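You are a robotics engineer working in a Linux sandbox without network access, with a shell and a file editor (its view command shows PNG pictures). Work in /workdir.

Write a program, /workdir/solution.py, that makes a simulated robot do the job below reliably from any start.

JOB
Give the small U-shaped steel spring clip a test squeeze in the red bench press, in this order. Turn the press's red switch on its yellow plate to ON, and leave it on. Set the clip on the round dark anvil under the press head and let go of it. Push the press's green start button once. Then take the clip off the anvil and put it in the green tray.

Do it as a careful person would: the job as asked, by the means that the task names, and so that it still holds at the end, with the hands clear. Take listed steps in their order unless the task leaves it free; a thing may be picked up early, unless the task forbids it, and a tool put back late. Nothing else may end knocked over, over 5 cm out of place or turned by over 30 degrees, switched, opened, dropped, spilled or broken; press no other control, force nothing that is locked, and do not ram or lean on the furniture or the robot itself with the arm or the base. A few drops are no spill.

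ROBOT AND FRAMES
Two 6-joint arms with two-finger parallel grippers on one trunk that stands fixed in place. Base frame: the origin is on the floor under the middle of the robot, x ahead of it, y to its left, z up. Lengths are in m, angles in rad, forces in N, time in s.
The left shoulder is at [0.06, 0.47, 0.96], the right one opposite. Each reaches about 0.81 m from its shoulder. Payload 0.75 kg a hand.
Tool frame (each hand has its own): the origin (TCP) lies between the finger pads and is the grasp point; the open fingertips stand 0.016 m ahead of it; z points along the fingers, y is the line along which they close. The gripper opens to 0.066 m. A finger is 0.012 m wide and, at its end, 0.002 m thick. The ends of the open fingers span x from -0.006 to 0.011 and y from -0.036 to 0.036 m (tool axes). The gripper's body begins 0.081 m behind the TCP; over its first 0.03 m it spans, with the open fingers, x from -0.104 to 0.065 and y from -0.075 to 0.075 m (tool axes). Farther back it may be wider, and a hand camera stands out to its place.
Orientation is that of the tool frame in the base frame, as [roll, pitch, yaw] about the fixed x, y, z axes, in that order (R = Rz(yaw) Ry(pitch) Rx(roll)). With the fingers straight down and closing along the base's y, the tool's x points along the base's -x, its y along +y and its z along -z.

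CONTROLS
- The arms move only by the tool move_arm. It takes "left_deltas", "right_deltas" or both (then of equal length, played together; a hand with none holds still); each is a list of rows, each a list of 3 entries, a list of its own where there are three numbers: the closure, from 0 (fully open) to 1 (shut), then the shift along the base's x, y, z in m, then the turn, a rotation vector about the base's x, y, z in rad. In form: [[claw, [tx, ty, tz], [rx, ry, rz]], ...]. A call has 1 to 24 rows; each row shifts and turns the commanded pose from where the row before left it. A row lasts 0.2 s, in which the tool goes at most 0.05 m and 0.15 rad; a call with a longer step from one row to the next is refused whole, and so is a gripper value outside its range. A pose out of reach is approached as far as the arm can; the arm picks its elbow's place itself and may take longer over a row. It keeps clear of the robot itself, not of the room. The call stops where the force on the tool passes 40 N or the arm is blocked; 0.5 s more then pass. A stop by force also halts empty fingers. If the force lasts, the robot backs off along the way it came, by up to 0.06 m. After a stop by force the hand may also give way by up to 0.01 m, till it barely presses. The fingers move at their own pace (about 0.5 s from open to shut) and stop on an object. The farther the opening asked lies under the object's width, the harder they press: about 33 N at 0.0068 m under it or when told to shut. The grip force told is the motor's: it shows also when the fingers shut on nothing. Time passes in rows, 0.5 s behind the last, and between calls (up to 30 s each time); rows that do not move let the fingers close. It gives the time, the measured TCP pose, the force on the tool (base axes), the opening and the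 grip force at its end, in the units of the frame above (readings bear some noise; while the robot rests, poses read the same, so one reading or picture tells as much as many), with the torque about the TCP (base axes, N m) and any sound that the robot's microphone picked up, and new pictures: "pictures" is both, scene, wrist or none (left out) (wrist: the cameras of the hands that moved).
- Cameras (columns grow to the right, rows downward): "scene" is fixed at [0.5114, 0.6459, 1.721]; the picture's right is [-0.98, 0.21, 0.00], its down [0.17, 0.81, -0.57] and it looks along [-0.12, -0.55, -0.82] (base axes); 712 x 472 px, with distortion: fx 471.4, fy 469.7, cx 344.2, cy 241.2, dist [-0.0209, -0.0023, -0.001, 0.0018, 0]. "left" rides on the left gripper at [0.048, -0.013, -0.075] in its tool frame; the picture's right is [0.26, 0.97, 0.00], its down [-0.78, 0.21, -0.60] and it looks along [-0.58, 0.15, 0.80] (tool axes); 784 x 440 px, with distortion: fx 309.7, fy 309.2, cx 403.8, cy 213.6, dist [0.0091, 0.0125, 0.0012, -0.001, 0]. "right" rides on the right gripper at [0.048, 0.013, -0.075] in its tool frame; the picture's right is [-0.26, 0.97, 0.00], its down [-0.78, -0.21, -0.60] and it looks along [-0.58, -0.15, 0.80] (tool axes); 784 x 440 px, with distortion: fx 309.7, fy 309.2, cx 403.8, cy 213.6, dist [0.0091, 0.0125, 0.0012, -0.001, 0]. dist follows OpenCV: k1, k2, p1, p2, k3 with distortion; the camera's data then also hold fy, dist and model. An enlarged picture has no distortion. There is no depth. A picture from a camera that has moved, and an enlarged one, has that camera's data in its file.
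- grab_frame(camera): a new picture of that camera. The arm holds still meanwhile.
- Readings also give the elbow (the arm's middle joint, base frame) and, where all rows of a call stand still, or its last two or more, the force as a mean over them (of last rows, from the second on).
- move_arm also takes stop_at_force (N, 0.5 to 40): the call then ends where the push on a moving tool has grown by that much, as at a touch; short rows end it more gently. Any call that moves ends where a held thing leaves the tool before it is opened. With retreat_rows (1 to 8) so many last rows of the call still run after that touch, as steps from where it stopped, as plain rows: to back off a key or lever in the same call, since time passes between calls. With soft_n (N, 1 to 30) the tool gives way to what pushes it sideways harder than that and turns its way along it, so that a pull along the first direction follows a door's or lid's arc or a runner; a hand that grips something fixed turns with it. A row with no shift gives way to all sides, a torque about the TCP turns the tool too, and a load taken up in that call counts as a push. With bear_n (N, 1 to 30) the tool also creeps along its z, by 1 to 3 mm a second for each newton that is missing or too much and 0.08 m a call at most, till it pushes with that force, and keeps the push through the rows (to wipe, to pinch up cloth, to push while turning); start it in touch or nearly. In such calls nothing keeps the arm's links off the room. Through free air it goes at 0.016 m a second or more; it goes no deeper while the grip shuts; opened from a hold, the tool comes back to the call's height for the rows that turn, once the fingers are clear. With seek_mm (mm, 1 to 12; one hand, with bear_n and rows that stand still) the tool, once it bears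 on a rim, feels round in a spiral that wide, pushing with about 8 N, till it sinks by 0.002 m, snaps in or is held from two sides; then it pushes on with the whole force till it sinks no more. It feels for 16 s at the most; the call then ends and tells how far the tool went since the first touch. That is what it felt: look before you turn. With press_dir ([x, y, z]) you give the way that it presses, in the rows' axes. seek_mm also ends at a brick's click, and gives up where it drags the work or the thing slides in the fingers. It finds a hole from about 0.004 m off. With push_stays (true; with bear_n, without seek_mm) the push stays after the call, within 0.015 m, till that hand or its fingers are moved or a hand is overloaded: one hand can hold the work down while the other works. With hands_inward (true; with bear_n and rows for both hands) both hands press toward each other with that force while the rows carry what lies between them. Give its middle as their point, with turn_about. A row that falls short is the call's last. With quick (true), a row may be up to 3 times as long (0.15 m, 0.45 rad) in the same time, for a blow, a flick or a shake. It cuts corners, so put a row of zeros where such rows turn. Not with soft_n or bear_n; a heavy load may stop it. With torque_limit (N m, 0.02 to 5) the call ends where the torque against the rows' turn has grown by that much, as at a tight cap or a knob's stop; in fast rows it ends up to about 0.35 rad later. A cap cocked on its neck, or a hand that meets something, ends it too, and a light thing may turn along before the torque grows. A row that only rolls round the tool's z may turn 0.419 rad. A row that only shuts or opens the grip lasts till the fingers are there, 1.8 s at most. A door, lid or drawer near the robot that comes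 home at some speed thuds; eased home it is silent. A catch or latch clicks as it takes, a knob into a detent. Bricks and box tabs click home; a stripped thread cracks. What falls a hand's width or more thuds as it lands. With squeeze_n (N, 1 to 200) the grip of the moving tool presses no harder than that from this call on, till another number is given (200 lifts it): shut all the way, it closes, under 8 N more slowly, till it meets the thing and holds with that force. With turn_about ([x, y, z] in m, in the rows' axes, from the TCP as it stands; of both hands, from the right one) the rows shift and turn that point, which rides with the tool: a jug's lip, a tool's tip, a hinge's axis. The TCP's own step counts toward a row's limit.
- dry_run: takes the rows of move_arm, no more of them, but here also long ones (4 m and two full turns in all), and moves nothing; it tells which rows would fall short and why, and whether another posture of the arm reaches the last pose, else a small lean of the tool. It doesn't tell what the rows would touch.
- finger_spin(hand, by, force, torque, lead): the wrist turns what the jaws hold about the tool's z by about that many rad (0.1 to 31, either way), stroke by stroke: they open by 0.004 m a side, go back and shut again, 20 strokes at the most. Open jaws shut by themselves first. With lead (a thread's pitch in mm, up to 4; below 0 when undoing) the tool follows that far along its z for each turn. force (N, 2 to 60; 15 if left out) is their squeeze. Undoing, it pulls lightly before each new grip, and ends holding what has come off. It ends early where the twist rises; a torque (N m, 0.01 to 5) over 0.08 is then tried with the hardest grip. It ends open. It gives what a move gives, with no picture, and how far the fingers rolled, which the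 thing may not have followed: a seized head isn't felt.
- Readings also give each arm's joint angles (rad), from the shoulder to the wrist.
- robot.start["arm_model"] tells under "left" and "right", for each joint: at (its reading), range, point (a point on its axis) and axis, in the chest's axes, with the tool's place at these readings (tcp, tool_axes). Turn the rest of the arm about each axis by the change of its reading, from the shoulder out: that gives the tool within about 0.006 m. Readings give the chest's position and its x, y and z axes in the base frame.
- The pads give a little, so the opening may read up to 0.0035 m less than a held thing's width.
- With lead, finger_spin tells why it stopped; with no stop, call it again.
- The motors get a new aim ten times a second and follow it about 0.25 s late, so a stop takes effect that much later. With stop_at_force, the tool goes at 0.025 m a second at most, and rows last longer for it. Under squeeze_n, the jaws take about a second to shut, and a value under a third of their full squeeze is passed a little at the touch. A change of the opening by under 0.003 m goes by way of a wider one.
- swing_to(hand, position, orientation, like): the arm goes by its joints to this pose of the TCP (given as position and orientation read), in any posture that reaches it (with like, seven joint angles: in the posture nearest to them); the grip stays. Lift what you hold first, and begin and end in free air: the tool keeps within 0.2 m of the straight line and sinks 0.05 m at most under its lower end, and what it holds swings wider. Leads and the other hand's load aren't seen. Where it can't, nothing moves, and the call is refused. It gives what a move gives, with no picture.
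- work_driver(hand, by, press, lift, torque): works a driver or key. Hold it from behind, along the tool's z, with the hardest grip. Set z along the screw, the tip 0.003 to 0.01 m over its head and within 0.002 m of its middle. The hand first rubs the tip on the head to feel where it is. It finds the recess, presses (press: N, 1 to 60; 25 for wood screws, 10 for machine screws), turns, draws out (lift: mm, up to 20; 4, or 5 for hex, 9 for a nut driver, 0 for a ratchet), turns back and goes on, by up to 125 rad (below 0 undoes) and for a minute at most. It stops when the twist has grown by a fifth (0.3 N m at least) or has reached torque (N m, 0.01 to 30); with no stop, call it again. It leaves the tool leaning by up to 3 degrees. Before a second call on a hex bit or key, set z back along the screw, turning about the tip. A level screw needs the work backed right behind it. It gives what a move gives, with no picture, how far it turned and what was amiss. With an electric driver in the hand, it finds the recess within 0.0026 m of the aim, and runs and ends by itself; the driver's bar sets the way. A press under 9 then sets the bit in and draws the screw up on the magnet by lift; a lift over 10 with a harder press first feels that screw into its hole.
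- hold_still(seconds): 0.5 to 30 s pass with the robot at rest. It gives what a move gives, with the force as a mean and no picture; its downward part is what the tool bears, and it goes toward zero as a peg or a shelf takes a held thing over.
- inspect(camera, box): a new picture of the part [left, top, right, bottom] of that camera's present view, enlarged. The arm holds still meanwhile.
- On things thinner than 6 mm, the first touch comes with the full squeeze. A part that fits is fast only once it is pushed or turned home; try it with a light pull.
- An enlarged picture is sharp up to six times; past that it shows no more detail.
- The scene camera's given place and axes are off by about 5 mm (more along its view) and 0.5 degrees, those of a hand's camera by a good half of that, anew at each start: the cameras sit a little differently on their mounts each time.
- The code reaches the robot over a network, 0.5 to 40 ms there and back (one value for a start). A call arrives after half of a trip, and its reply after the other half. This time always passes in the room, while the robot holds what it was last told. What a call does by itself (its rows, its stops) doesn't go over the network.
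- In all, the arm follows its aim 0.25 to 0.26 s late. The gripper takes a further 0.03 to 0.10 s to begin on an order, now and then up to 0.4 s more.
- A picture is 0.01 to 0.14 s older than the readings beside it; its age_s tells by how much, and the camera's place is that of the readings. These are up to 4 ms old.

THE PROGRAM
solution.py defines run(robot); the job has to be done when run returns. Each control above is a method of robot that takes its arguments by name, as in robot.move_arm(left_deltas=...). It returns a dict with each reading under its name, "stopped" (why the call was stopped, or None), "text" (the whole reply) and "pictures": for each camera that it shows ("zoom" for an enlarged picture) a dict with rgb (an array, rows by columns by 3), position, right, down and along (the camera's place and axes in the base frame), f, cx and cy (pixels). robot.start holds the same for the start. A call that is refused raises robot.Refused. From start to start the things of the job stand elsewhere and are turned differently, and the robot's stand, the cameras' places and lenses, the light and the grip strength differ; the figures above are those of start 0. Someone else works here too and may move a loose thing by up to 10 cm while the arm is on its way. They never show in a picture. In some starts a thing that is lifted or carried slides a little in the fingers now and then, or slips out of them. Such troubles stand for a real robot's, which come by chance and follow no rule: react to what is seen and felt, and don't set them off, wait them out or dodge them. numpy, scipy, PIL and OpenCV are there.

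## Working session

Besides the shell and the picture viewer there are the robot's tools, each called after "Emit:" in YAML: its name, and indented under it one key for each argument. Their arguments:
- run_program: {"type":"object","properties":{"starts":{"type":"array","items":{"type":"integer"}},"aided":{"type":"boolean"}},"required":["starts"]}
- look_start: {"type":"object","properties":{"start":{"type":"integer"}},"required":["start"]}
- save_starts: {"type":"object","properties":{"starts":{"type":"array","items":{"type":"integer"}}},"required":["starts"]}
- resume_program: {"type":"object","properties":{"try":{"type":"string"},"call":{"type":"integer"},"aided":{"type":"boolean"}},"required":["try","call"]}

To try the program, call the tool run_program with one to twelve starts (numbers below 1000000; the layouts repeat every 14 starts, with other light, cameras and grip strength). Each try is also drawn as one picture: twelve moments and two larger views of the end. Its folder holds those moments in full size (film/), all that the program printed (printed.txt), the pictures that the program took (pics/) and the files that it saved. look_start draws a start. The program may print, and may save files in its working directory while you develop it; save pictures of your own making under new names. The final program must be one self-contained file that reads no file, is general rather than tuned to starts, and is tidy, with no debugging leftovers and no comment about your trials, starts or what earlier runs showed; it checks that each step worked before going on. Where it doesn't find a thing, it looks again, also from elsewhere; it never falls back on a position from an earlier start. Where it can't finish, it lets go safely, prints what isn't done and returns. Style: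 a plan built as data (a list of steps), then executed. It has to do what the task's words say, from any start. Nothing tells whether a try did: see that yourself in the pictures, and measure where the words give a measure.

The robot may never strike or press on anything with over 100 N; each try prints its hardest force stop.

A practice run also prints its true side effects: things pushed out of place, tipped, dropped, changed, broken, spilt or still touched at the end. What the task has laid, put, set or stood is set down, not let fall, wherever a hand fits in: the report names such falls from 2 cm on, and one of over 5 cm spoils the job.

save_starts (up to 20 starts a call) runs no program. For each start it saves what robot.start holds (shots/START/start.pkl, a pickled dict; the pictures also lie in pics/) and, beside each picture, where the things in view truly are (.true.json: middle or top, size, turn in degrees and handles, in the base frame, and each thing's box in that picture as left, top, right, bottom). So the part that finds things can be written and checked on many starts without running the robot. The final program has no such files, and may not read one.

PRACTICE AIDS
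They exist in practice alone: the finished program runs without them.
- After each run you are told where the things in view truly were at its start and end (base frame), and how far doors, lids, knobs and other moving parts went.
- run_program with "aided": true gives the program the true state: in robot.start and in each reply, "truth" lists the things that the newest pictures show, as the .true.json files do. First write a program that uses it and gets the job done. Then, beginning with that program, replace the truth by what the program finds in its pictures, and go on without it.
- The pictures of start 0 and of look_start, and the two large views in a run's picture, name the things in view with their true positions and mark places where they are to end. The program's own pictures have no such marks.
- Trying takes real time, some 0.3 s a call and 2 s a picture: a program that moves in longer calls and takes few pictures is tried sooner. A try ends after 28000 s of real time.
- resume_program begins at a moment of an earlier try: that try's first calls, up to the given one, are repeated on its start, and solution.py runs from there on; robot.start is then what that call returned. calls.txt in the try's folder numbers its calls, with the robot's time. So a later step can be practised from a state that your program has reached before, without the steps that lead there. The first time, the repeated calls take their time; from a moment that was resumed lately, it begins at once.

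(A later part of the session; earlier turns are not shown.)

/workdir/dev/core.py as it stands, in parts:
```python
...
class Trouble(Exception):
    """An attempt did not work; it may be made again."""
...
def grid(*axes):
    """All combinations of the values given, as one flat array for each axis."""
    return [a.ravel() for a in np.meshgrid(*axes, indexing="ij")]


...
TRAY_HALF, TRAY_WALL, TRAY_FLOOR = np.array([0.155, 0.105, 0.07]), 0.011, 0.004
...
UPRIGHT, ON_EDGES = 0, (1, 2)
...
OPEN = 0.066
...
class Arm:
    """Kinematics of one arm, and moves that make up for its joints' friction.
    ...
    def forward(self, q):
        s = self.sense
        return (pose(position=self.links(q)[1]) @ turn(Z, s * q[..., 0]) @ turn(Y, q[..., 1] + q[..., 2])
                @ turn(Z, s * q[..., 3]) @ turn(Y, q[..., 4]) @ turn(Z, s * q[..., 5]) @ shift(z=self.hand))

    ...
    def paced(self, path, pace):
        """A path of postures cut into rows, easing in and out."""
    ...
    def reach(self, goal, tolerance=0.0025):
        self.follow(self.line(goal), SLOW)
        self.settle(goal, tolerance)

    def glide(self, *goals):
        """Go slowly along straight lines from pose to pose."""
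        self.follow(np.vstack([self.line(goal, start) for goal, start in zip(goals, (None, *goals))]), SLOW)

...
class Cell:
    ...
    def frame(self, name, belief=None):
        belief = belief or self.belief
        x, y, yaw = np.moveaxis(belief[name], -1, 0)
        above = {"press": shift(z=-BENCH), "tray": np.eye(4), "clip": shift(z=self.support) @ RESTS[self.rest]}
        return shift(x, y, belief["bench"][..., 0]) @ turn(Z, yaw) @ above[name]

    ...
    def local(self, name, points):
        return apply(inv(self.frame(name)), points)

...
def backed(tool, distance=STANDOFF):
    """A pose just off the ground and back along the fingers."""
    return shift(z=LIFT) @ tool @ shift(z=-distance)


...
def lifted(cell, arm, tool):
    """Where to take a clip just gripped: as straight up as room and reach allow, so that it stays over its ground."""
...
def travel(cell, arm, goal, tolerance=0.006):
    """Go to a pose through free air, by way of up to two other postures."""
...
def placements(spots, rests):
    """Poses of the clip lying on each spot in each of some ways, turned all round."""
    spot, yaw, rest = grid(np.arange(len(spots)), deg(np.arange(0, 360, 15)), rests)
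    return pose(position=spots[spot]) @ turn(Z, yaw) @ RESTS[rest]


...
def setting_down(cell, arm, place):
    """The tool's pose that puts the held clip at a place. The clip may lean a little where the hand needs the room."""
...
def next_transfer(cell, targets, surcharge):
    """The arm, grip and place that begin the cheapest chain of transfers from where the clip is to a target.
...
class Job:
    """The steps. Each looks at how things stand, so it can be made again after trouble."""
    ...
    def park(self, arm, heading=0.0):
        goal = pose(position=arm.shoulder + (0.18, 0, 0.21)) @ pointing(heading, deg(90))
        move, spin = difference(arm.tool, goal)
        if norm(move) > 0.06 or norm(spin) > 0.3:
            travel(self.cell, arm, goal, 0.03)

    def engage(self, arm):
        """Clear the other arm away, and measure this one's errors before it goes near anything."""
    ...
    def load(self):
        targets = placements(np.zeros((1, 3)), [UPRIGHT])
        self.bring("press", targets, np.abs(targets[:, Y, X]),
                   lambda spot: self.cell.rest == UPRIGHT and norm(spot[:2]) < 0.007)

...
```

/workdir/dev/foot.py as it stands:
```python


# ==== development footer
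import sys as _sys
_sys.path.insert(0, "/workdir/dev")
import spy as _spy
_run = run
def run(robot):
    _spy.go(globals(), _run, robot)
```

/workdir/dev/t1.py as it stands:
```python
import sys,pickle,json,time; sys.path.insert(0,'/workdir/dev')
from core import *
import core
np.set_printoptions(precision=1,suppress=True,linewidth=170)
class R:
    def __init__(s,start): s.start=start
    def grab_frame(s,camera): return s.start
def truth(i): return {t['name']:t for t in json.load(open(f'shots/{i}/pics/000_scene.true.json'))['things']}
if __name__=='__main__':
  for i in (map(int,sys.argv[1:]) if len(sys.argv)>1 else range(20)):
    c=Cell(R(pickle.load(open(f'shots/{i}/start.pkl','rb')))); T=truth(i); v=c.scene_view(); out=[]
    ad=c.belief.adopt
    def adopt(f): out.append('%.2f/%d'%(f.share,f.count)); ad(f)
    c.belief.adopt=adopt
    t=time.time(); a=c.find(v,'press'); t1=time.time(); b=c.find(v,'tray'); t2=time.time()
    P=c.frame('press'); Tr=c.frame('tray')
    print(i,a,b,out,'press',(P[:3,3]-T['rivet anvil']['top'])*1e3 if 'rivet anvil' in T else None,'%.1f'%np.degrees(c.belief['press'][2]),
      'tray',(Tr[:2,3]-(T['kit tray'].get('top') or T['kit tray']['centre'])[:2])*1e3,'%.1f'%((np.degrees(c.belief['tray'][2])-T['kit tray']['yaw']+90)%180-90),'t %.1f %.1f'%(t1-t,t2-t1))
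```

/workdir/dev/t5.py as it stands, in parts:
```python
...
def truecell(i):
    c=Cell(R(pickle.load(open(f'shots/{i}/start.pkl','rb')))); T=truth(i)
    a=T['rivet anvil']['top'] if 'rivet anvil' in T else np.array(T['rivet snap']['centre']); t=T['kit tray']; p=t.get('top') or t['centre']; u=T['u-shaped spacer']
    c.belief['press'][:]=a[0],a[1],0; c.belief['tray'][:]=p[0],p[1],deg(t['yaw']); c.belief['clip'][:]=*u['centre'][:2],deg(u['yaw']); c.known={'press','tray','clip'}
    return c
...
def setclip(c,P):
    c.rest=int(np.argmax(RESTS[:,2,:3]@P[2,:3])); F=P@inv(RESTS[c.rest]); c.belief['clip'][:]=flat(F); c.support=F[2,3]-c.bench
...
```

```bash
cd /workdir; cat parts/4_cell.py; ls runs | tail -8; cat dev/t30.py
```

```text
# ---------------------------------------------------------------- what is where

USUAL_BENCH_HEIGHT = 0.86
JOINT_ERRORS = deg([1.5, 1, 1, 3, 1.5, 2])
JOINT_DRIFT = deg([0.3, 0.4, 0.4, 0.6, 0.5, 0.5])       # between two far-apart postures
SCENE_ERRORS = [0.004, 0.004, 0.007, 0.007, 0.007, 0.007]
LENS_ERRORS = [0.002, 0.002, 0.002, 0.004, 0.004, 0.004]
HELD_ERRORS = [0.01, 0.0005, 0.01, 0.002, 0.2, 0.002]
LOOSE = [0.03, 0.03, 0.3]                               # a place and an angle that are about to be fitted
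WIDE = (14, 10, 7, 5, 4, 3, 3)                          # pixels searched round each edge, pass by pass
SHAPES = {"press": (PRESS, RED, [-20, 20]), "tray": (TRAY, GREEN, [0, 45, 90, 135])}     # and angles to try


class Cell:
    """Where the things and the hands are, kept up to date from pictures."""

    def __init__(self, robot):
        self.robot = robot
        self.belief = Belief(left=JOINT_ERRORS, right=JOINT_ERRORS, scene=SCENE_ERRORS,
                             bench=[1], press=LOOSE, tray=LOOSE, clip=LOOSE)
        self.belief.reset("bench", USUAL_BENCH_HEIGHT, [0.006])
        self.arms = [Arm(robot, side, self.belief) for side in ("left", "right")]
        self.known = set()                      # the things whose place is known
        self.rest, self.support = UPRIGHT, 0.0  # how the clip lies, and how far above the bench

    @property
    def bench(self):
        return self.belief["bench"][0]

    @property
    def foot(self):
        """The point of the ground under the clip."""
        return np.array([*self.belief["clip"][:2], self.bench + self.support])

    @property
    def holder(self):
        return next((arm for arm in self.arms if arm.held is not None), None)

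    def frame(self, name, belief=None):
        belief = belief or self.belief
        x, y, yaw = np.moveaxis(belief[name], -1, 0)
        above = {"press": shift(z=-BENCH), "tray": np.eye(4), "clip": shift(z=self.support) @ RESTS[self.rest]}
        return shift(x, y, belief["bench"][..., 0]) @ turn(Z, yaw) @ above[name]

    def spot(self, name):
        return self.frame(name)[:3, 3]

    def local(self, name, points):
        return apply(inv(self.frame(name)), points)

    def ground(self, points):
        """Height above the bench of what lies under each point."""
        press, tray = self.local("press", points)[:, :2], self.local("tray", points)[:, :2]
        return np.select([norm(press, axis=1) < ANVIL_RADIUS,
                          ((press > PRESS_BODY.low[:2]) & (press < PRESS_BODY.high[:2])).all(1),
                          (np.abs(tray) < TRAY_HALF[:2]).all(1) & ("tray" in self.known)],
                         [-BENCH, DECK - BENCH, TRAY_FLOOR], 0.0)

    def gaps(self, points, spare=()):
        """Distance from each point to the nearest known thing, up to 0.1."""
        gap = np.minimum(points[..., 2] - self.bench, 0.1)
        for name, solids in (("press", PRESS), ("tray", TRAY_WALLS), ("clip", [CLIP_BOX])):
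            solids = [s for s in solids if s not in spare]
            if name in self.known and solids:
                local = self.local(name, points).astype(np.float32)
                near = box_distance(solids, local) < gap
                local = np.asfortranarray(local[near])
                gap[near] = np.minimum(gap[near], np.min([box_distance([s], local) for s in solids], 0))
        return gap

    # Pictures. view.eye(belief) is the camera's pose.

    def scene_view(self):
        """A picture from the fixed camera with the arms left out."""
        view = View(self.robot.grab_frame(camera="scene")["pictures"]["scene"])
        view.camera, view.eye = "scene", lambda belief: view.told @ twist(belief["scene"])
        into = inv(view.eye(self.belief))
        for arm in self.arms:
            joints = np.array([arm.shoulder - (0, 0, 0.12), arm.shoulder, *arm.links(arm.joints),
                               (arm.tool @ shift(z=-0.12))[:3, 3]])
            limbs = [np.vstack([box(p - 0.035, p + 0.035) for p in pair]) for pair in zip(joints, joints[1:])]
            for part in limbs + [apply(arm.tool, p) for p in HAND_PARTS + both_fingers(FINGER, arm.opening)]:
                view.hide(apply(into, part), int(0.012 * view.focus[0]))
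        return view

    def hand_view(self, arm):
        """A picture from a hand's camera with the fingers left out."""
        view = View(self.robot.grab_frame(camera=arm.side)["pictures"][arm.side])
        reading = arm.reading = arm.solve(view.told @ arm.lens)
        if arm.last_look is not None:
            self.belief.widen(arm.side, JOINT_DRIFT * np.clip(norm(reading - arm.last_look), 0.2, 1))
        arm.last_look = reading
        if arm.opening > OPEN - 0.001:
            self.adjust_lens(arm, view)
        view.camera, view.tool = arm.side, arm.lens_error @ arm.lens
        view.eye = lambda belief: arm.forward(reading + belief[arm.side]) @ inv(view.tool)
        for finger in both_fingers(FINGER, arm.opening):
            view.hide(apply(view.tool, finger), 6)
        return view

    def enlarged(self, view, middle, radius):
        """A new picture of the part of a view round a point; None if that lies outside."""
        seen = apply(inv(view.eye(self.belief)), [middle])[0]
        half = max(radius * view.focus[0] / max(seen[2], 0.1), 45) * np.array([1.2, 0.9])
        low, high = (np.clip(view.pixels(seen) + s * half, 0, view.size - 1) for s in (-1, 1))
        if (high - low).min() < 40:
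            return None
        zoom = View(self.robot.inspect(camera=view.camera, box=[int(v) for v in (*low, *high)])["pictures"]["zoom"])
        scale = zoom.focus / view.focus
        zoom.hidden = cv2.warpAffine(view.hidden, np.c_[np.diag(scale), zoom.centre - scale * view.centre],
                                     zoom.size.tolist())
        zoom.eye = view.eye
        return zoom

    def adjust_lens(self, arm, view):
        """Find how the camera sits on the hand from the open fingers, seen against their lightest backgrounds."""
        arm.finger_pictures = arm.finger_pictures[-5:] + [view.grey]
        merged = copy.copy(view)
        merged.grey = np.percentile(arm.finger_pictures, 75, axis=0).astype(np.float32)
        fit = Belief(lens=LENS_ERRORS).fit(merged, lambda b: twist(b["lens"]) @ arm.lens,
                                           finger_borders(merged, arm.opening), (25, 20) + WIDE)
        if fit.share > 0.45:
            arm.lens_error = twist(fit.mean)

    def placer(self, view, name):
        return lambda belief: inv(view.eye(belief)) @ self.frame(name, belief)

    # The press and the tray

    def find(self, view, name):
        """Search a picture for the press or the tray by its colour, and fit it."""
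        solids, colour, yaws = SHAPES[name]
        if name == "tray":
            view = view.without(PRESS, self.placer(view, "press")(self.belief), 4)
        middle = np.mean([s.points.mean(0) for s in solids if s.colour == colour], 0)
        mask = cv2.morphologyEx((view.colours == colour).astype(np.uint8), cv2.MORPH_OPEN, np.ones((5, 5)))
        _, _, stats, centres = cv2.connectedComponentsWithStats(mask)
        eye, height = view.eye(self.belief), self.frame(name)[2, 3]
        fits = []
        for blob in np.argsort(-stats[1:, 4])[:3] + 1:
            ray = eye[:3, :3] @ view.rays(centres[blob])
            if stats[blob, 4] < 400 or ray[2] > -0.05:
                continue
            spot = eye[:3, 3] + ray * (height + middle[2] - eye[2, 3]) / ray[2]
            starts = inv(eye) @ pose(position=spot) @ turn(Z, deg(yaws)) @ pose(position=-middle)
            for start in starts:
                transform = overlay(view, solids, start, sliding(middle), (0.04, 0.04, 0.2))
                belief = self.belief.restarted(name, flat(eye @ transform), LOOSE)
                fits.append(belief.fit(view, self.placer(view, name), colour_borders(view, solids), WIDE))
        fits = [f for f in fits if f.share > 0.5 and f.count > 30]
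        if fits:
            self.belief.adopt(max(fits, key=lambda f: f.share * f.count ** 0.5))
            self.known.add(name)
        return bool(fits)

    def follow_tray(self):
        """See whether the tray stands where it stood, and find it anew if not."""
        view = self.scene_view()
        free = view.without(PRESS, self.placer(view, "press")(self.belief), 4)
        belief = self.belief.restarted("tray", self.belief["tray"], LOOSE)
        fit = belief.fit(free, self.placer(view, "tray"), colour_borders(free, TRAY), WIDE)
        if fit.share > 0.7 and fit.count > 30:
            self.belief.adopt(fit)
        else:
            self.find(view, "tray")

    def sight_press(self, view):
        """Correct a hand's place from the press in its picture."""
        place, match = self.placer(view, "press"), colour_borders(view, PRESS)
        fit = self.belief.fit(view, place, match, WIDE)
        if fit.share < 0.7:
            guess = overlay(view, PRESS, place(self.belief), lambda t, v: twist((0, 0, 0, *v)) @ t, [0.04] * 3)
            fit = max(fit, self.belief.fit(view, place, match, WIDE, guess), key=lambda f: f.share)
        good = fit.share > 0.5 and fit.count > 30
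        if good:
            self.belief.adopt(fit)
        return good

    def switch_angle(self, view):
        """The angle of the white mark on the switch's bar, or None."""
        angle, radius = deg(np.arange(-70, 71, 2)), np.linspace(0.006, 0.015, 8)
        place = self.placer(view, "press")(self.belief)
        whiteness = view.smooth.min(2)
        scores = []
        for dy, dz in zip(*grid(*[np.arange(-0.002, 0.0021, 0.001)] * 2)):
            marks = place @ pose(position=SWITCH + (0, dy, dz)) @ turn(X, angle)
            mark, left, right = (view.sample(whiteness, view.pixels(apply(marks, np.stack(grid([0], [y], radius), -1))))
                                 for y in (0, 0.003, -0.003))
            scores.append((mark - np.maximum(left, right)).mean(1))
        scores = np.max(scores, 0)
        return angle[scores.argmax()] if scores.max() > 15 else None

    def ram_gap(self, view):
        """How much of the red column shows in the way of the ram's stroke, seen from the front."""
        way = np.stack(grid([0], [-0.003, 0, 0.003], np.linspace(0.025, 0.052, 20)), -1)
        pixels = view.pixels(apply(self.placer(view, "press")(self.belief), way))
        return (view.at(view.colours, pixels) == RED).mean()

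    # The clip

    def spot_clip(self, view, middle, radius, least):
        """Search a picture for the clip, lying in any way near a point, and fit it with at least some quality."""
        def fitted(rest, spot, angle, doubt=LOOSE[2]):
            turned = inv(eye) @ pose(position=spot) @ turn(Z, angle + np.linspace(-0.5, 0.5, 7) * doubt) @ RESTS[rest]
            offsets = np.c_[x, y, 0 * x] + deeper[:, None] * unit(turned[0, :3, 3])
            i, j = cheapest(-clip_scores(view, maps, turned, offsets), "fit the clip")
            trial = copy.copy(self)
            trial.rest, trial.support = rest, spot[2] - self.bench
            trial.belief = self.belief.restarted("clip", (*spot[:2], angle), (*LOOSE[:2], doubt))
            trial.fit = fit_clip(trial.belief, view, trial.placer(view, "clip"), pose(position=offsets[j]) @ turned[i])
            trial.belief.adopt(trial.fit)
            return trial

        def plausible(trial):
            colours = view.at(view.colours, view.pixels(apply(trial.placer(view, "clip")(trial.belief), CLIP_STEEL)))
            return quality(trial.fit) > least and trial.fit.share > 0.55 and (colours == GREY).sum() > 2

        def merit(trial):
            unturned = np.exp(-(np.sin(trial.belief["clip"][2] - yaw) / 0.07) ** 2)
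            return quality(trial.fit) + (expected and trial.rest == self.rest) * (0.1 + 0.12 * unturned)
        eye, yaw, expected = view.eye(self.belief), self.belief["clip"][2], radius < 0.03
        maps = edge_maps(view, 0.0012 * view.focus[0] / norm(middle - eye[:3, 3]))
        x, y, deeper = grid(*[np.linspace(-0.005, 0.005, 11)] * 2, np.linspace(-0.012, 0.012, 7))
        guesses = self.clip_guesses(view, middle, radius)
        if expected:
            guesses += [(self.rest, self.foot, yaw + flip, doubt) for flip in (0, np.pi) for doubt in (0.01, LOOSE[2])]
        best = max(filter(plausible, itertools.starmap(fitted, guesses)), key=merit, default=None)
        if best is None:
            self.known.discard("clip")
            return False
        self.rest, self.support = best.rest, best.support
        self.belief.adopt(best.fit)
        self.known.add("clip")
        return True

    def clip_guesses(self, view, middle, radius):
        """Rests, spots and angles near a point at which the clip's edges lie best on the picture's."""
        eye = view.eye(self.belief)
        distance = norm(middle - eye[:3, 3])
        maps = edge_maps(view, 0.0025 * view.focus[0] / distance)
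        rest, yaw = grid(range(len(RESTS)), deg(np.arange(0, 360, 12)))
        spots = self.open_spots(view, middle, radius, maps)
        tiles = np.unique(np.rint((spots - middle) / (0.4 * distance)), axis=0, return_inverse=True)[1].ravel()
        scored, guesses = [], []
        for tile in set(tiles):
            group = spots[tiles == tile]
            transforms = inv(eye) @ pose(position=group.mean(0)) @ turn(Z, yaw) @ RESTS[rest]
            scores = clip_scores(view, maps, transforms, (group - group.mean(0)) @ eye[:3, :3])
            scored += zip(scores.max(1), rest, group[scores.argmax(1)], yaw)
        for _, *new in sorted(scored, key=lambda s: -s[0]):
            if len(guesses) < 8 and not any(new[0] == old[0] and norm(new[1] - old[1]) < 0.004
                                            and np.cos(new[2] - old[2]) > 0.95 for old in guesses):
                guesses.append(new)
        return guesses

    def expect_clip(self, place):
        self.rest = np.argmax(RESTS[:, Z, :3] @ place[Z, :3])
        foot = place @ inv(RESTS[self.rest])
        self.support = self.ground(foot[None, :3, 3])[0]
        self.belief.reset("clip", flat(foot), LOOSE)

    def sight_held(self, arm, view):
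        """Find how the clip sits between the fingers, in which it may have slid and tilted."""
        tilt, across = deg(np.arange(-48, 49, 3)), np.arange(-0.018, 0.019, 0.0015)
        offsets = np.stack(grid(across, [0], across), -1)
        maps = edge_maps(view, 0.0015 * view.focus[0] / norm(view.tool[:3, 3]))
        scores = clip_scores(view, maps, view.tool @ turn(Y, tilt) @ arm.held, offsets @ view.tool[:3, :3].T)
        guesses = [(*offsets[scores[i].argmax()], 0, tilt[i], 0) for i in np.argsort(-scores.max(1))[:16]]
        unknown = Belief(slide=HELD_ERRORS)
        fits = [fit_clip(unknown.restarted("slide", guess, HELD_ERRORS), view,
                         lambda b: view.tool @ twist(b["slide"]) @ arm.held) for guess in [np.zeros(6)] + guesses]
        fit = max(fits, key=lambda f: quality(f) - 0.3 * abs(f.mean[4]))
        if fit.share > 0.5:
            arm.held = twist(fit.mean) @ arm.held
        return fit.share > 0.5

    def open_spots(self, view, middle, radius, maps):
        """Points near a middle where the clip could lie, in sight and with edges round them."""
        steps = np.arange(-radius, radius + 0.001, 0.003)
        spots = np.stack(grid(middle[0] + steps, middle[1] + steps, [self.bench]), -1)
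        spots[:, 2] += self.ground(spots)
        eye = view.eye(self.belief)
        pixels = view.pixels(apply(inv(eye), spots + (0, 0, 0.015)))
        size = int(0.05 * view.focus[0] / norm(middle - eye[:3, 3])) + 1
        edges = np.array([view.at(cv2.blur(m, (size, size)), pixels) for m in maps])
        spots = spots[np.max([np.minimum(edges, np.roll(edges, k, 0)) for k in (3, 4)], (0, 1)) > 0.01]
        return spots[self.in_sight(view, spots) & (self.gaps(spots + (0, 0, 0.015), [CLIP_BOX]) > 0.006)]

    def in_sight(self, view, spots):
        """Whether a clip lying on each spot would show in a picture."""
        eye = view.eye(self.belief)
        seen = apply(inv(eye), spots + (0, 0, 0.015))
        shows = (seen[:, 2] > 0.04) & view.shows(view.pixels(seen))
        for name, solids in (("press", PRESS), ("tray", TRAY_WALLS)):
            start = self.local(name, [eye[:3, 3]])[0]
            shows &= first_hit(solids, start, self.local(name, spots + (0, 0, 0.025)) - start)[0] > 1
        return shows


def fit_clip(belief, view, place, guess=None):
    """The clip's edges fitted to a picture, from nearly the right place."""
    millimetre = 0.001 * view.focus[0] / norm(place(belief)[:3, 3])
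    reaches = [max(int(round(mm * millimetre)), 2) for mm in (1.5, 1.5, 1.2, 1, 1)]
    return belief.fit(view, place, clip_borders(view), reaches, guess, max(0.7 * millimetre, 0.8))


def quality(fit):
    return fit.count * (fit.share - 0.4) / 100


def sliding(middle):
    """Moves of a model on the bench: two shifts, and a turn about its middle."""
    return lambda t, v: t @ pose(position=middle + (v[0], v[1], 0)) @ turn(Z, v[2]) @ pose(position=-middle)


def flat(transform):
    return transform[0, 3], transform[1, 3], np.arctan2(transform[1, 0], transform[0, 0])


027_start110
027_start111
028_start106
030_start102
030_start105
030_start106
030_start109
030_start110
# planner on made-up layouts, with ideal arms
from t5 import *
import core
seed=int(sys.argv[1]); rng=np.random.default_rng(seed)
st=pickle.load(open('shots/0/start.pkl','rb'))
T=dict(t=0)
def follow(arm,path,pace,touching=False):
    path=np.atleast_2d(path)
    if not np.isfinite(path).all(): raise Trouble('out of reach')
    T['t']+=0.2*len(arm.paced(np.vstack([arm.joints,path]),pace))+1; arm.reading=path[-1]
Arm.follow=follow
def grip(arm,o): arm.opening=arm.width if o==0 and T.get('w') else o; T['t']+=1.5
class Rb(R):
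    pass
for n in range(int(sys.argv[2])):
    job=Job(R(st)); c=job.cell
    base=truecell(n%14); what=sys.argv[3]
    while True:
        p=base.belief['press'][:2].copy(); c.belief['press'][:]=*p,0
        ang=rng.uniform(0,6.283); d=rng.uniform(.06,.1)*np.array([np.cos(ang),np.sin(ang)])
        t=base.belief['tray'][:2]+d*(what=='tray'); c.belief['tray'][:]=*t,base.belief['tray'][2]+rng.uniform(-.3,.3)*(what=='tray'); c.known={'press'}
        if c.gaps(apply(c.frame('tray'),beads(TRAY[1].edges,.02)[0])).min()<.02: continue
        u=base.belief['clip'][:2]+d*(what=='clip'); c.known={'press','tray'}
        if c.gaps(np.array([[*u,c.bench+.06]]))[0]>.04 and c.ground(np.array([[*u,c.bench]]))[0]==0 and u[0]-p[0]>-.18: break
    c.belief['clip'][:]=*u,rng.uniform(-3.14,3.14); c.known={'press','tray','clip'}; T['t']=0
    head='%d.%d press %s tray %s %.0f clip %s %.0f'%(seed,n,p.round(2).tolist(),(t-p).round(2).tolist(),np.degrees(c.belief['tray'][2]),(u-p).round(2).tolist(),np.degrees(c.belief['clip'][2])); out=[]
    c.sight_press=lambda v:True; c.hand_view=lambda a:None
    def chain(tg,su):
        for k in range(6):
            arm,g,P=next_transfer(c,tg,su); job.engage(arm); G=c.frame('clip')@g.tool
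            travel(c,arm,backed(G)); arm.reach(backed(G,.03)); arm.reach(G); gap=clearance(c,arm,arm.joints[None],wide_for(g.width),[CLIP_BOX])[0]
            c.known.discard('clip'); arm.held,arm.width,arm.opening=inv(g.tool),g.width,g.width
            Lf=lifted(c,arm,G); out.append("[%.0f]"%(1e3*norm((Lf-G)[:2,3]))); arm.glide(backed(G,0),Lf); travel(c,arm,backed(P@g.tool)); G=setting_down(c,arm,P); arm.reach(backed(G,.025)); arm.reach(G)
            gap=min(gap,clearance(c,arm,arm.joints[None],wide_for(g.width))[0])
            arm.held,arm.opening=None,OPEN; arm.glide(backed(G,.015),backed(G)); setclip(c,P); c.known.add('clip'); T['t']+=8
            out.append('%s%.0f/%.0f'%(arm.side[0],g.width*1e3,gap*1e3))
            if (np.abs(tg-P).max((1,2))<1e-6).any(): return
        raise Trouble('loop')
    try:
        for arm in c.arms: job.park(arm)
        heading, dip, roll = grid(deg([-20, -10, 0, 10]), deg([35, 45, 55]), [0, np.pi])
        s=pose(position=SWITCH + SWITCH_SWEEP) @ (pointing(heading, dip, roll) @ tip_at(0.014))[:, None]
        arm,s=job.line_up(s,4 * (heading - deg(-10)) ** 2 + 4 * (dip - deg(45)) ** 2,[BAR,KNOB],'switch'); out.append('S'+arm.side[0]); T['t']+=18
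        a=placements(np.zeros((1,3)),[UPRIGHT]); chain(c.frame('press')@a,np.abs(a[:,1,0]))
        heading, dip = grid(deg([-10, 0, 10]), deg([20, 25, 30, 35])); touch = pose(position=BUTTON) @ pointing(heading, dip) @ tip_at(0)
        arm,s=job.line_up(np.stack([shift(x=-0.01) @ touch, shift(x=0.007) @ touch], 1), 10 * heading ** 2 + dip, [CAP, BEZEL, PRESS_BODY], "button"); out.append('B%s@%.0f'%(arm.side[0],T['t']+8))
        tr=placements(getattr(core,'TRAY_SPOTS',np.stack(grid([-0.08,-.04,0,.04,0.08],[-0.035,0,0.035],[TRAY_FLOOR]),-1)),[UPRIGHT]); chain(c.frame('tray')@tr,5*norm(tr[:,:2,3],axis=1))
        job.clear_hands()
    except Trouble as e: out.append('TROUBLE '+str(e))
    print(head,'|',' '.join(out),flush=True)
```

```bash
cd /workdir; cat foot.py | head -70; grep -nE "PLAN|==|held|clip #|PRINT|stopped" runs/030_start102/log.txt | cut -c1-200 | head -40
```

```text
1:   0 c0     0.0 ===== find the press, the tray and the clip
13:  23 c6     8.2 == locate_clip
14:  30 c8     8.2 clip #4 None True q 0.61 0.74 178 rest 0 err [-0.7  3.4  0. ] yaw 179.6 (true [-26. 226. -79.] 113.0 tilt 0) t2.0
15:  36 c9     8.2 clip #5 None True q 0.91 0.92 175 rest 0 err [-0.9  3.1  0. ] yaw -0.4 (true [-26. 226. -79.] 113.0 tilt 0) t0.9
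16:  36 c9     8.2 ===== turn the switch to ON
50: 106 c29   39.3 ===== set the clip on the anvil
52: 110 c30   39.3 PLAN left w44 (0.38,0.01,0.90) h-68 d75 q[ 54  36  70   4  60 -15] -> (0.29,0.16,0.90) h-75 d75 q[ 50   5 118   9  44 -30] tot 5.4 t1.3
53: 110 c30   39.3 == pick
68: 161 c38   61.5 clip #11 left True q 0.65 0.78 171 rest 0 err [0.6 2.5 0. ] yaw -0.5 (true [-26. 226. -79.] 113.0 tilt 0) t1.3
72: 170 c40   64.8 clip #12 left True q 0.90 0.89 183 rest 0 err [0.6 2.5 0. ] yaw -0.6 (true [-26. 226. -79.] 113.0 tilt 0) t1.2
79: 190 c45   74.0 == put
84: 203 c48   78.1 held #13 True q 0.71 0.91 139 slid [1.6 0.  4.1] [ 0.  -2.9 -0. ] t0.4
88: 212 c50   80.7 held #14 True q 0.70 0.88 147 slid [-1.9 -0.  -1.8] [ 0.   6.4 -0. ] t0.5
99: 238 c57   89.9 clip #15 left True q 0.68 0.79 177 rest 0 err [1.4 4.1 0. ] yaw -0.6 (true [-121.  374.  -79.] 106.0 tilt 0) t1.2
101: 242 c58   89.9 PLAN right w44 (0.29,0.15,0.89) h105 d25 q[  58   47   70   83   42 -105] -> (0.40,-0.22,0.99) h-1 d25 q[ 57   0 128 -87  50 119] tot 2.1 t0.4
102: 242 c58   89.9 == pick
113: 283 c64  108.1 clip #17 right True q 0.91 0.87 191 rest 0 err [1.7 1.6 0. ] yaw -0.6 (true [-121.  374.  -79.] 106.0 tilt 0) t1.2
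117: 292 c66  111.2 clip #18 right True q 0.84 0.85 187 rest 0 err [1.5 1.4 0. ] yaw -0.7 (true [-121.  374.  -79.] 106.0 tilt 0) t1.3
122: 309 c69  118.1 == put
124: 319 c70  121.7      move_arm r 6 claw 1.00 w 0.0 F [-3.9 -4.  -1.8] {'stopped': 'stopped in row 6 (right hand): the held thing left the tool; the commanded pose is now the measured one', 'heard':
125: 319 c70  121.7 PRINT Trouble, trying to set the clip on the anvil: the right arm was stopped in row 6 (right hand): the held thing left the tool; the commanded pose is now the measured one.
126: 319 c70  121.7 == recover
129: 325 c72  124.0 ===== set the clip on the anvil
131: 327 c73  124.0 == locate_clip
132: 331 c75  124.0 clip #21 None False q 0.09 0.47 123 rest 0  t1.1
133: 338 c77  124.0 clip #23 None False q 0.05 0.42 196 rest 0  t1.5
134: 342 c78  124.0 == look_by_hand
145: 392 c85  142.9 clip #26 left False q -0.10 0.33 147 rest 0  t2.8
146: 401 c87  142.9 clip #28 None False q 0.10 0.49 115 rest 0  t2.0
147: 409 c89  142.9 clip #30 None False q 0.12 0.51 114 rest 0  t1.2
148: 416 c91  142.9 clip #32 None False q 0.12 0.49 135 rest 0  t1.2
149: 420 c92  142.9 == look_by_hand
159: 450 c98  159.1 clip #35 right False q -0.21 0.29 187 rest 0  t2.1
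160: 457 c100 159.1 clip #37 None False q 0.00 0.40 125 rest 0  t1.4
161: 461 c101 159.1 == look_by_hand
171: 488 c107 171.6 clip #40 left False q -0.06 0.35 133 rest 0  t2.9
172: 499 c109 171.6 clip #42 None False q -0.20 0.29 179 rest 0  t2.2
173: 508 c111 171.6 clip #44 None False q -0.02 0.39 165 rest 0  t2.2
174: 512 c112 171.6 == look_by_hand
179: 524 c115 182.1 clip #47 left False q -0.21 0.24 132 rest 0  t2.2cat: foot.py: No such file or directory
```

```bash
cd /workdir; cat dev/t37.py; cat dev/t5.py | head -60
```

```text
from replay import *
import glob,re
np.set_printoptions(precision=0)
for f in sorted(glob.glob('/workdir/runs/0*/log.txt')):
    txt=open(f).read().split('\n'); run=f.split('/')[-2]
    idx=[k for k,l in enumerate(txt) if 'PRINT' in l and ('left the tool' in l or 'has slipped' in l)]
    if not idx or int(run[:3]) in (22,23,25): continue
    try: log=load(run)
    except Exception as e: continue
    for k in idx:
        try:
            plan=[l for l in txt[:k] if 'PLAN' in l][-1]; side=plan.split('PLAN ')[1].split()[0]; step=[l for l in txt[:k] if '== p' in l][-1][-4:]
            no=int(re.search(r'#(\d+)',[l for l in txt[k:] if 'clip #' in l][0]).group(1)); rec=[r for r in log['recs'] if r['no']==no][0]; c,v,_=restore(log,rec); arm=c.arms[side=='right']
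            land=[re.search(r'true \[(.*?)\] \S+ tilt (\S+?)\)',l).groups() for l in txt[k:] if 'clip #' in l and 'True' in l and 'true [' in l][0]
            T=c.local('press',[arm.tool[:3,3]])[0]*1e3; P=np.array(land[0].split(),float)
            print(run,step,re.search(r'w\d+ \S+ h\S+ d\d+',plan).group(0),re.search(r'row \d+|slipped',txt[k]).group(0),'tool',T,'landed',P,'tilt',land[1],'dist %.0f'%norm((T-P)[:2]))
        except Exception as e: print(run,'?',repr(e)[:50])
from t1 import *
def truecell(i):
    c=Cell(R(pickle.load(open(f'shots/{i}/start.pkl','rb')))); T=truth(i)
    a=T['rivet anvil']['top'] if 'rivet anvil' in T else np.array(T['rivet snap']['centre']); t=T['kit tray']; p=t.get('top') or t['centre']; u=T['u-shaped spacer']
    c.belief['press'][:]=a[0],a[1],0; c.belief['tray'][:]=p[0],p[1],deg(t['yaw']); c.belief['clip'][:]=*u['centre'][:2],deg(u['yaw']); c.known={'press','tray','clip'}
    return c
def desc(c,arm,g,P):
    o=[]
    for F in (c.frame('clip'),P):
        T=F@g.tool; q=arm.solve(T); o.append('(%.2f,%.2f) h%4.0f d%3.0f %s s%.1f c%2.0f'%(T[0,3],T[1,3],np.degrees(np.arctan2(T[1,2],T[0,2])),np.degrees(np.arcsin(-T[2,2])),'F' if T[2,0]>0 else 'U',arm.strain(q),1e3*clearance(c,arm,q,wide_for(g.width),[CLIP_BOX])))
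    return f'{arm.side[0]} w{g.width*1e3:.0f} k{g.cost} '+' -> '.join(o)
def setclip(c,P):
    c.rest=int(np.argmax(RESTS[:,2,:3]@P[2,:3])); F=P@inv(RESTS[c.rest]); c.belief['clip'][:]=flat(F); c.support=F[2,3]-c.bench
if __name__=='__main__':
  for i in (map(int,sys.argv[1:]) if len(sys.argv)>1 else range(14)):
    c=truecell(i); print('start',i,c.belief['press'][:2]*100,len(free_spots(c)))
    anv=placements(c.frame('press')[None,:3,3],[UPRIGHT])
    tr=placements(apply(c.frame('tray'),np.stack(grid([-0.08,0,0.08],[-0.035,0.035],[TRAY_FLOOR]),-1)),[UPRIGHT])
    for tg in (anv,tr):
        for k in range(5):
            t=time.time()
            try: arm,g,P=next_transfer(c,tg,0)
            except Trouble as e: print('  ',e); setclip(c,tg[0]); break
            print('  ',desc(c,arm,g,P),'t %.1f'%(time.time()-t)); setclip(c,P)
            if (np.abs(tg-P).max((1,2))<1e-6).any(): break
```

```bash
cd /workdir; ls dev | tr '\n' ' '; cat dev/build.sh; cat dev/t1.py | head -30
cat > dev/t38.py <<'E'
# heights and places of the carried clip over all transfers of the 14 layouts, with ideal arms
from t5 import *
import core
st=pickle.load(open('shots/0/start.pkl','rb'))
T=dict(t=0,pts=[])
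def follow(arm,path,pace,touching=False):
    path=np.atleast_2d(path)
    if not np.isfinite(path).all(): raise Trouble('out of reach')
    rows=arm.paced(np.vstack([arm.joints,path]),pace)
    T['t']+=0.2*len(rows)+1; arm.reading=path[-1]
    if arm.held is not None: T['pts']+=list((arm.forward(rows)@arm.held)[:,:3,3])
Arm.follow=follow
rng=np.random.default_rng(int(sys.argv[1]))
allp=[]
for n in range(14):
    job=Job(R(st)); c=job.cell; base=truecell(n)
    for k in ('press','tray','clip'): c.belief[k][:]=base.belief[k]
    c.belief['clip'][:2]+=rng.normal(0,.002,2); c.belief['clip'][2]+=rng.normal(0,.01)
    c.known={'press','tray','clip'}; T['t']=0; out=[]
    c.sight_press=lambda v:True; c.hand_view=lambda a:None
    def chain(tg,su):
        for k in range(6):
            arm,g,P=next_transfer(c,tg,su); job.engage(arm); G=c.frame('clip')@g.tool
            travel(c,arm,backed(G)); arm.reach(backed(G,.03)); arm.reach(G)
            c.known.discard('clip'); arm.held,arm.width,arm.opening=inv(g.tool),g.width,g.width
            T['pts']=[]
            Lf=lifted(c,arm,G); arm.glide(backed(G,0),Lf); travel(c,arm,getattr(core,'over',lambda c,a,t:backed(t))(c,arm,P@g.tool)); G=setting_down(c,arm,P); arm.reach(backed(G,.025)); arm.reach(G)
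            p=c.local('press',np.array(T['pts']))*1e3; p[:,2]+=100; allp.append(p)
            out.append('%s%.0f n%d z%.0f x%.0f(%.0f>%.0f)'%(arm.side[0],g.width*1e3,len(p),p[:,2].max(),p[:,0].min(),p[0,0],p[-1,0]))
            arm.held,arm.opening=None,OPEN; arm.glide(backed(G,.015),backed(G)); setclip(c,P); c.known.add('clip'); T['t']+=8
            if (np.abs(tg-P).max((1,2))<1e-6).any(): return
        raise Trouble('loop')
    try:
        for arm in c.arms: job.park(arm)
        a=placements(np.zeros((1,3)),[UPRIGHT]); chain(c.frame('press')@a,np.abs(a[:,1,0])); out.append('|%.0f|'%T['t'])
        tr=placements(np.stack(grid([-0.08,-.04,0,.04,0.08],[-0.035,0,0.035],[TRAY_FLOOR]),-1),[UPRIGHT]); chain(c.frame('tray')@tr,5*norm(tr[:,:2,3],axis=1))
    except Trouble as e: out.append('TROUBLE '+str(e))
    print(n,' ; '.join(out),flush=True)
p=np.vstack(allp); print('rows',len(p),'z>150:',(p[:,2]>150).sum(),'z>180:',(p[:,2]>180).sum(),'x<-110:',(p[:,0]<-110).sum(),'x<-150',(p[:,0]<-150).sum(),'risky',((210+p[:,0])<0.6*p[:,2]).sum())
E
cd dev; time python3 t38.py 1 2>&1 | tail -16 || true
```

```text
__pycache__ ba.py build.sh cal.pkl core.py dense.py dr.py ed.py fit1.py fit2.py fit3.py fit4.py foot.py foot2.py foot3.py foot4.py foot5.py k.py lint.py mont.py pn.py pv.py queue.txt replay.py shape.py spy.py t1.py t10.py t11.py t12.py t13.py t14.py t15.py t16.py t17.py t18.py t19.py t2.py t20.py t21.py t22.py t23.py t24.py t25.py t26.py t27.py t28.py t29.py t3.py t30.py t31.py t32.py t33.py t34.py t35.py t36.py t37.py t4.py t5.py t6.py t7.py t8.py t9.py tb.py v.py x.py #!/bin/bash
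# build.sh [footer]: joins the parts into solution.py; core.py is the importable copy
cd /workdir; cat parts/[0-9]*.py > dev/core.py; cp dev/core.py solution.py
if [ -n "$1" ]; then cat dev/$1 >> solution.py; fi
python3 -m py_compile solution.py
import sys,pickle,json,time; sys.path.insert(0,'/workdir/dev')
from core import *
import core
np.set_printoptions(precision=1,suppress=True,linewidth=170)
class R:
    def __init__(s,start): s.start=start
    def grab_frame(s,camera): return s.start
def truth(i): return {t['name']:t for t in json.load(open(f'shots/{i}/pics/000_scene.true.json'))['things']}
if __name__=='__main__':
  for i in (map(int,sys.argv[1:]) if len(sys.argv)>1 else range(20)):
    c=Cell(R(pickle.load(open(f'shots/{i}/start.pkl','rb')))); T=truth(i); v=c.scene_view(); out=[]
    ad=c.belief.adopt
    def adopt(f): out.append('%.2f/%d'%(f.share,f.count)); ad(f)
    c.belief.adopt=adopt
    t=time.time(); a=c.find(v,'press'); t1=time.time(); b=c.find(v,'tray'); t2=time.time()
    P=c.frame('press'); Tr=c.frame('tray')
    print(i,a,b,out,'press',(P[:3,3]-T['rivet anvil']['top'])*1e3 if 'rivet anvil' in T else None,'%.1f'%np.degrees(c.belief['press'][2]),
      'tray',(Tr[:2,3]-(T['kit tray'].get('top') or T['kit tray']['centre'])[:2])*1e3,'%.1f'%((np.degrees(c.belief['tray'][2])-T['kit tray']['yaw']+90)%180-90),'t %.1f %.1f'%(t1-t,t2-t1))
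Traceback (most recent call last):
  File "/workdir/dev/t38.py", line 4, in <module>
    st=pickle.load(open('shots/0/start.pkl','rb'))
                   ~~~~^^^^^^^^^^^^^^^^^^^^^^^^^^
FileNotFoundError: [Errno 2] No such file or directory: 'shots/0/start.pkl'
real	0m1.035s
user	0m1.120s
sys	0m0.108s
```

```bash
cd /workdir; time python3 dev/t38.py 1 2>&1 | tail -16
```

```text
0 l44 n45 z95 x-138(-64>-120) ; r44 n35 z160 x-123(-120>0) ; |84| ; r44 n38 z160 x-183(0>-120) ; l44 n49 z144 x-120(-120>126)
1 l44 n96 z161 x-150(-92>0) ; |66| ; l44 n84 z177 x-93(0>199)
2 r44 n42 z157 x-145(-145>0) ; |43| ; r44 n38 z160 x-181(0>-120) ; l44 n48 z149 x-120(-120>98)
3 l44 n74 z257 x-80(12>0) ; |53| ; r44 n86 z317 x-218(0>-120) ; l44 n56 z138 x-120(-120>194)
4 l44 n35 z107 x-125(-27>-120) ; r44 n71 z211 x-158(-120>-0) ; |94| ; r44 n72 z207 x-142(0>-120) ; l44 n41 z141 x-120(-120>166)
5 l44 n93 z141 x-168(-78>-120) ; r44 n37 z157 x-120(-120>0) ; |101| ; r44 n40 z158 x-181(0>-120) ; l44 n112 z200 x-120(-120>144)
6 l44 n37 z159 x-154(-154>0) ; |46| ; r44 n86 z317 x-218(0>-120) ; l44 n103 z188 x-120(-120>179)
7 l18 n61 z187 x-120(50>-120) ; r44 n37 z159 x-123(-120>0) ; |91| ; r44 n39 z159 x-181(0>-120) ; l44 n45 z144 x-120(-120>121)
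8 l44 n32 z97 x-120(-105>-120) ; r44 n34 z157 x-120(-120>0) ; |79| ; r44 n39 z157 x-175(0>-120) ; l44 n46 z149 x-120(-120>44)
9 l44 n40 z95 x-137(-53>-120) ; r44 n36 z157 x-150(-120>0) ; |82| ; r44 n38 z160 x-181(0>-120) ; l44 n110 z188 x-120(-120>194)
10 l44 n43 z95 x-138(-126>-120) ; r44 n37 z158 x-120(-120>0) ; |82| ; r44 n39 z159 x-181(0>-120) ; l44 n51 z130 x-120(-120>247)
11 l44 n36 z91 x-150(57>-120) ; r44 n35 z160 x-123(-120>0) ; |81| ; r44 n38 z160 x-183(0>-120) ; l44 n46 z138 x-120(-120>183)
12 l2 n37 z91 x-159(-3>-120) ; r44 n37 z159 x-123(-120>0) ; |82| ; r44 n40 z157 x-183(0>-120) ; l44 n37 z141 x-120(-120>34)
13 l44 n57 z97 x-148(-148>-120) ; r44 n36 z157 x-150(-120>0) ; |87| ; r44 n38 z160 x-181(0>-120) ; l44 n45 z149 x-120(-120>130)
rows 2627 z>150: 421 z>180: 97 x<-110: 1085 x<-150 211 risky 268
real	1m59.674s
user	1m50.346s
sys	0m3.800s
```

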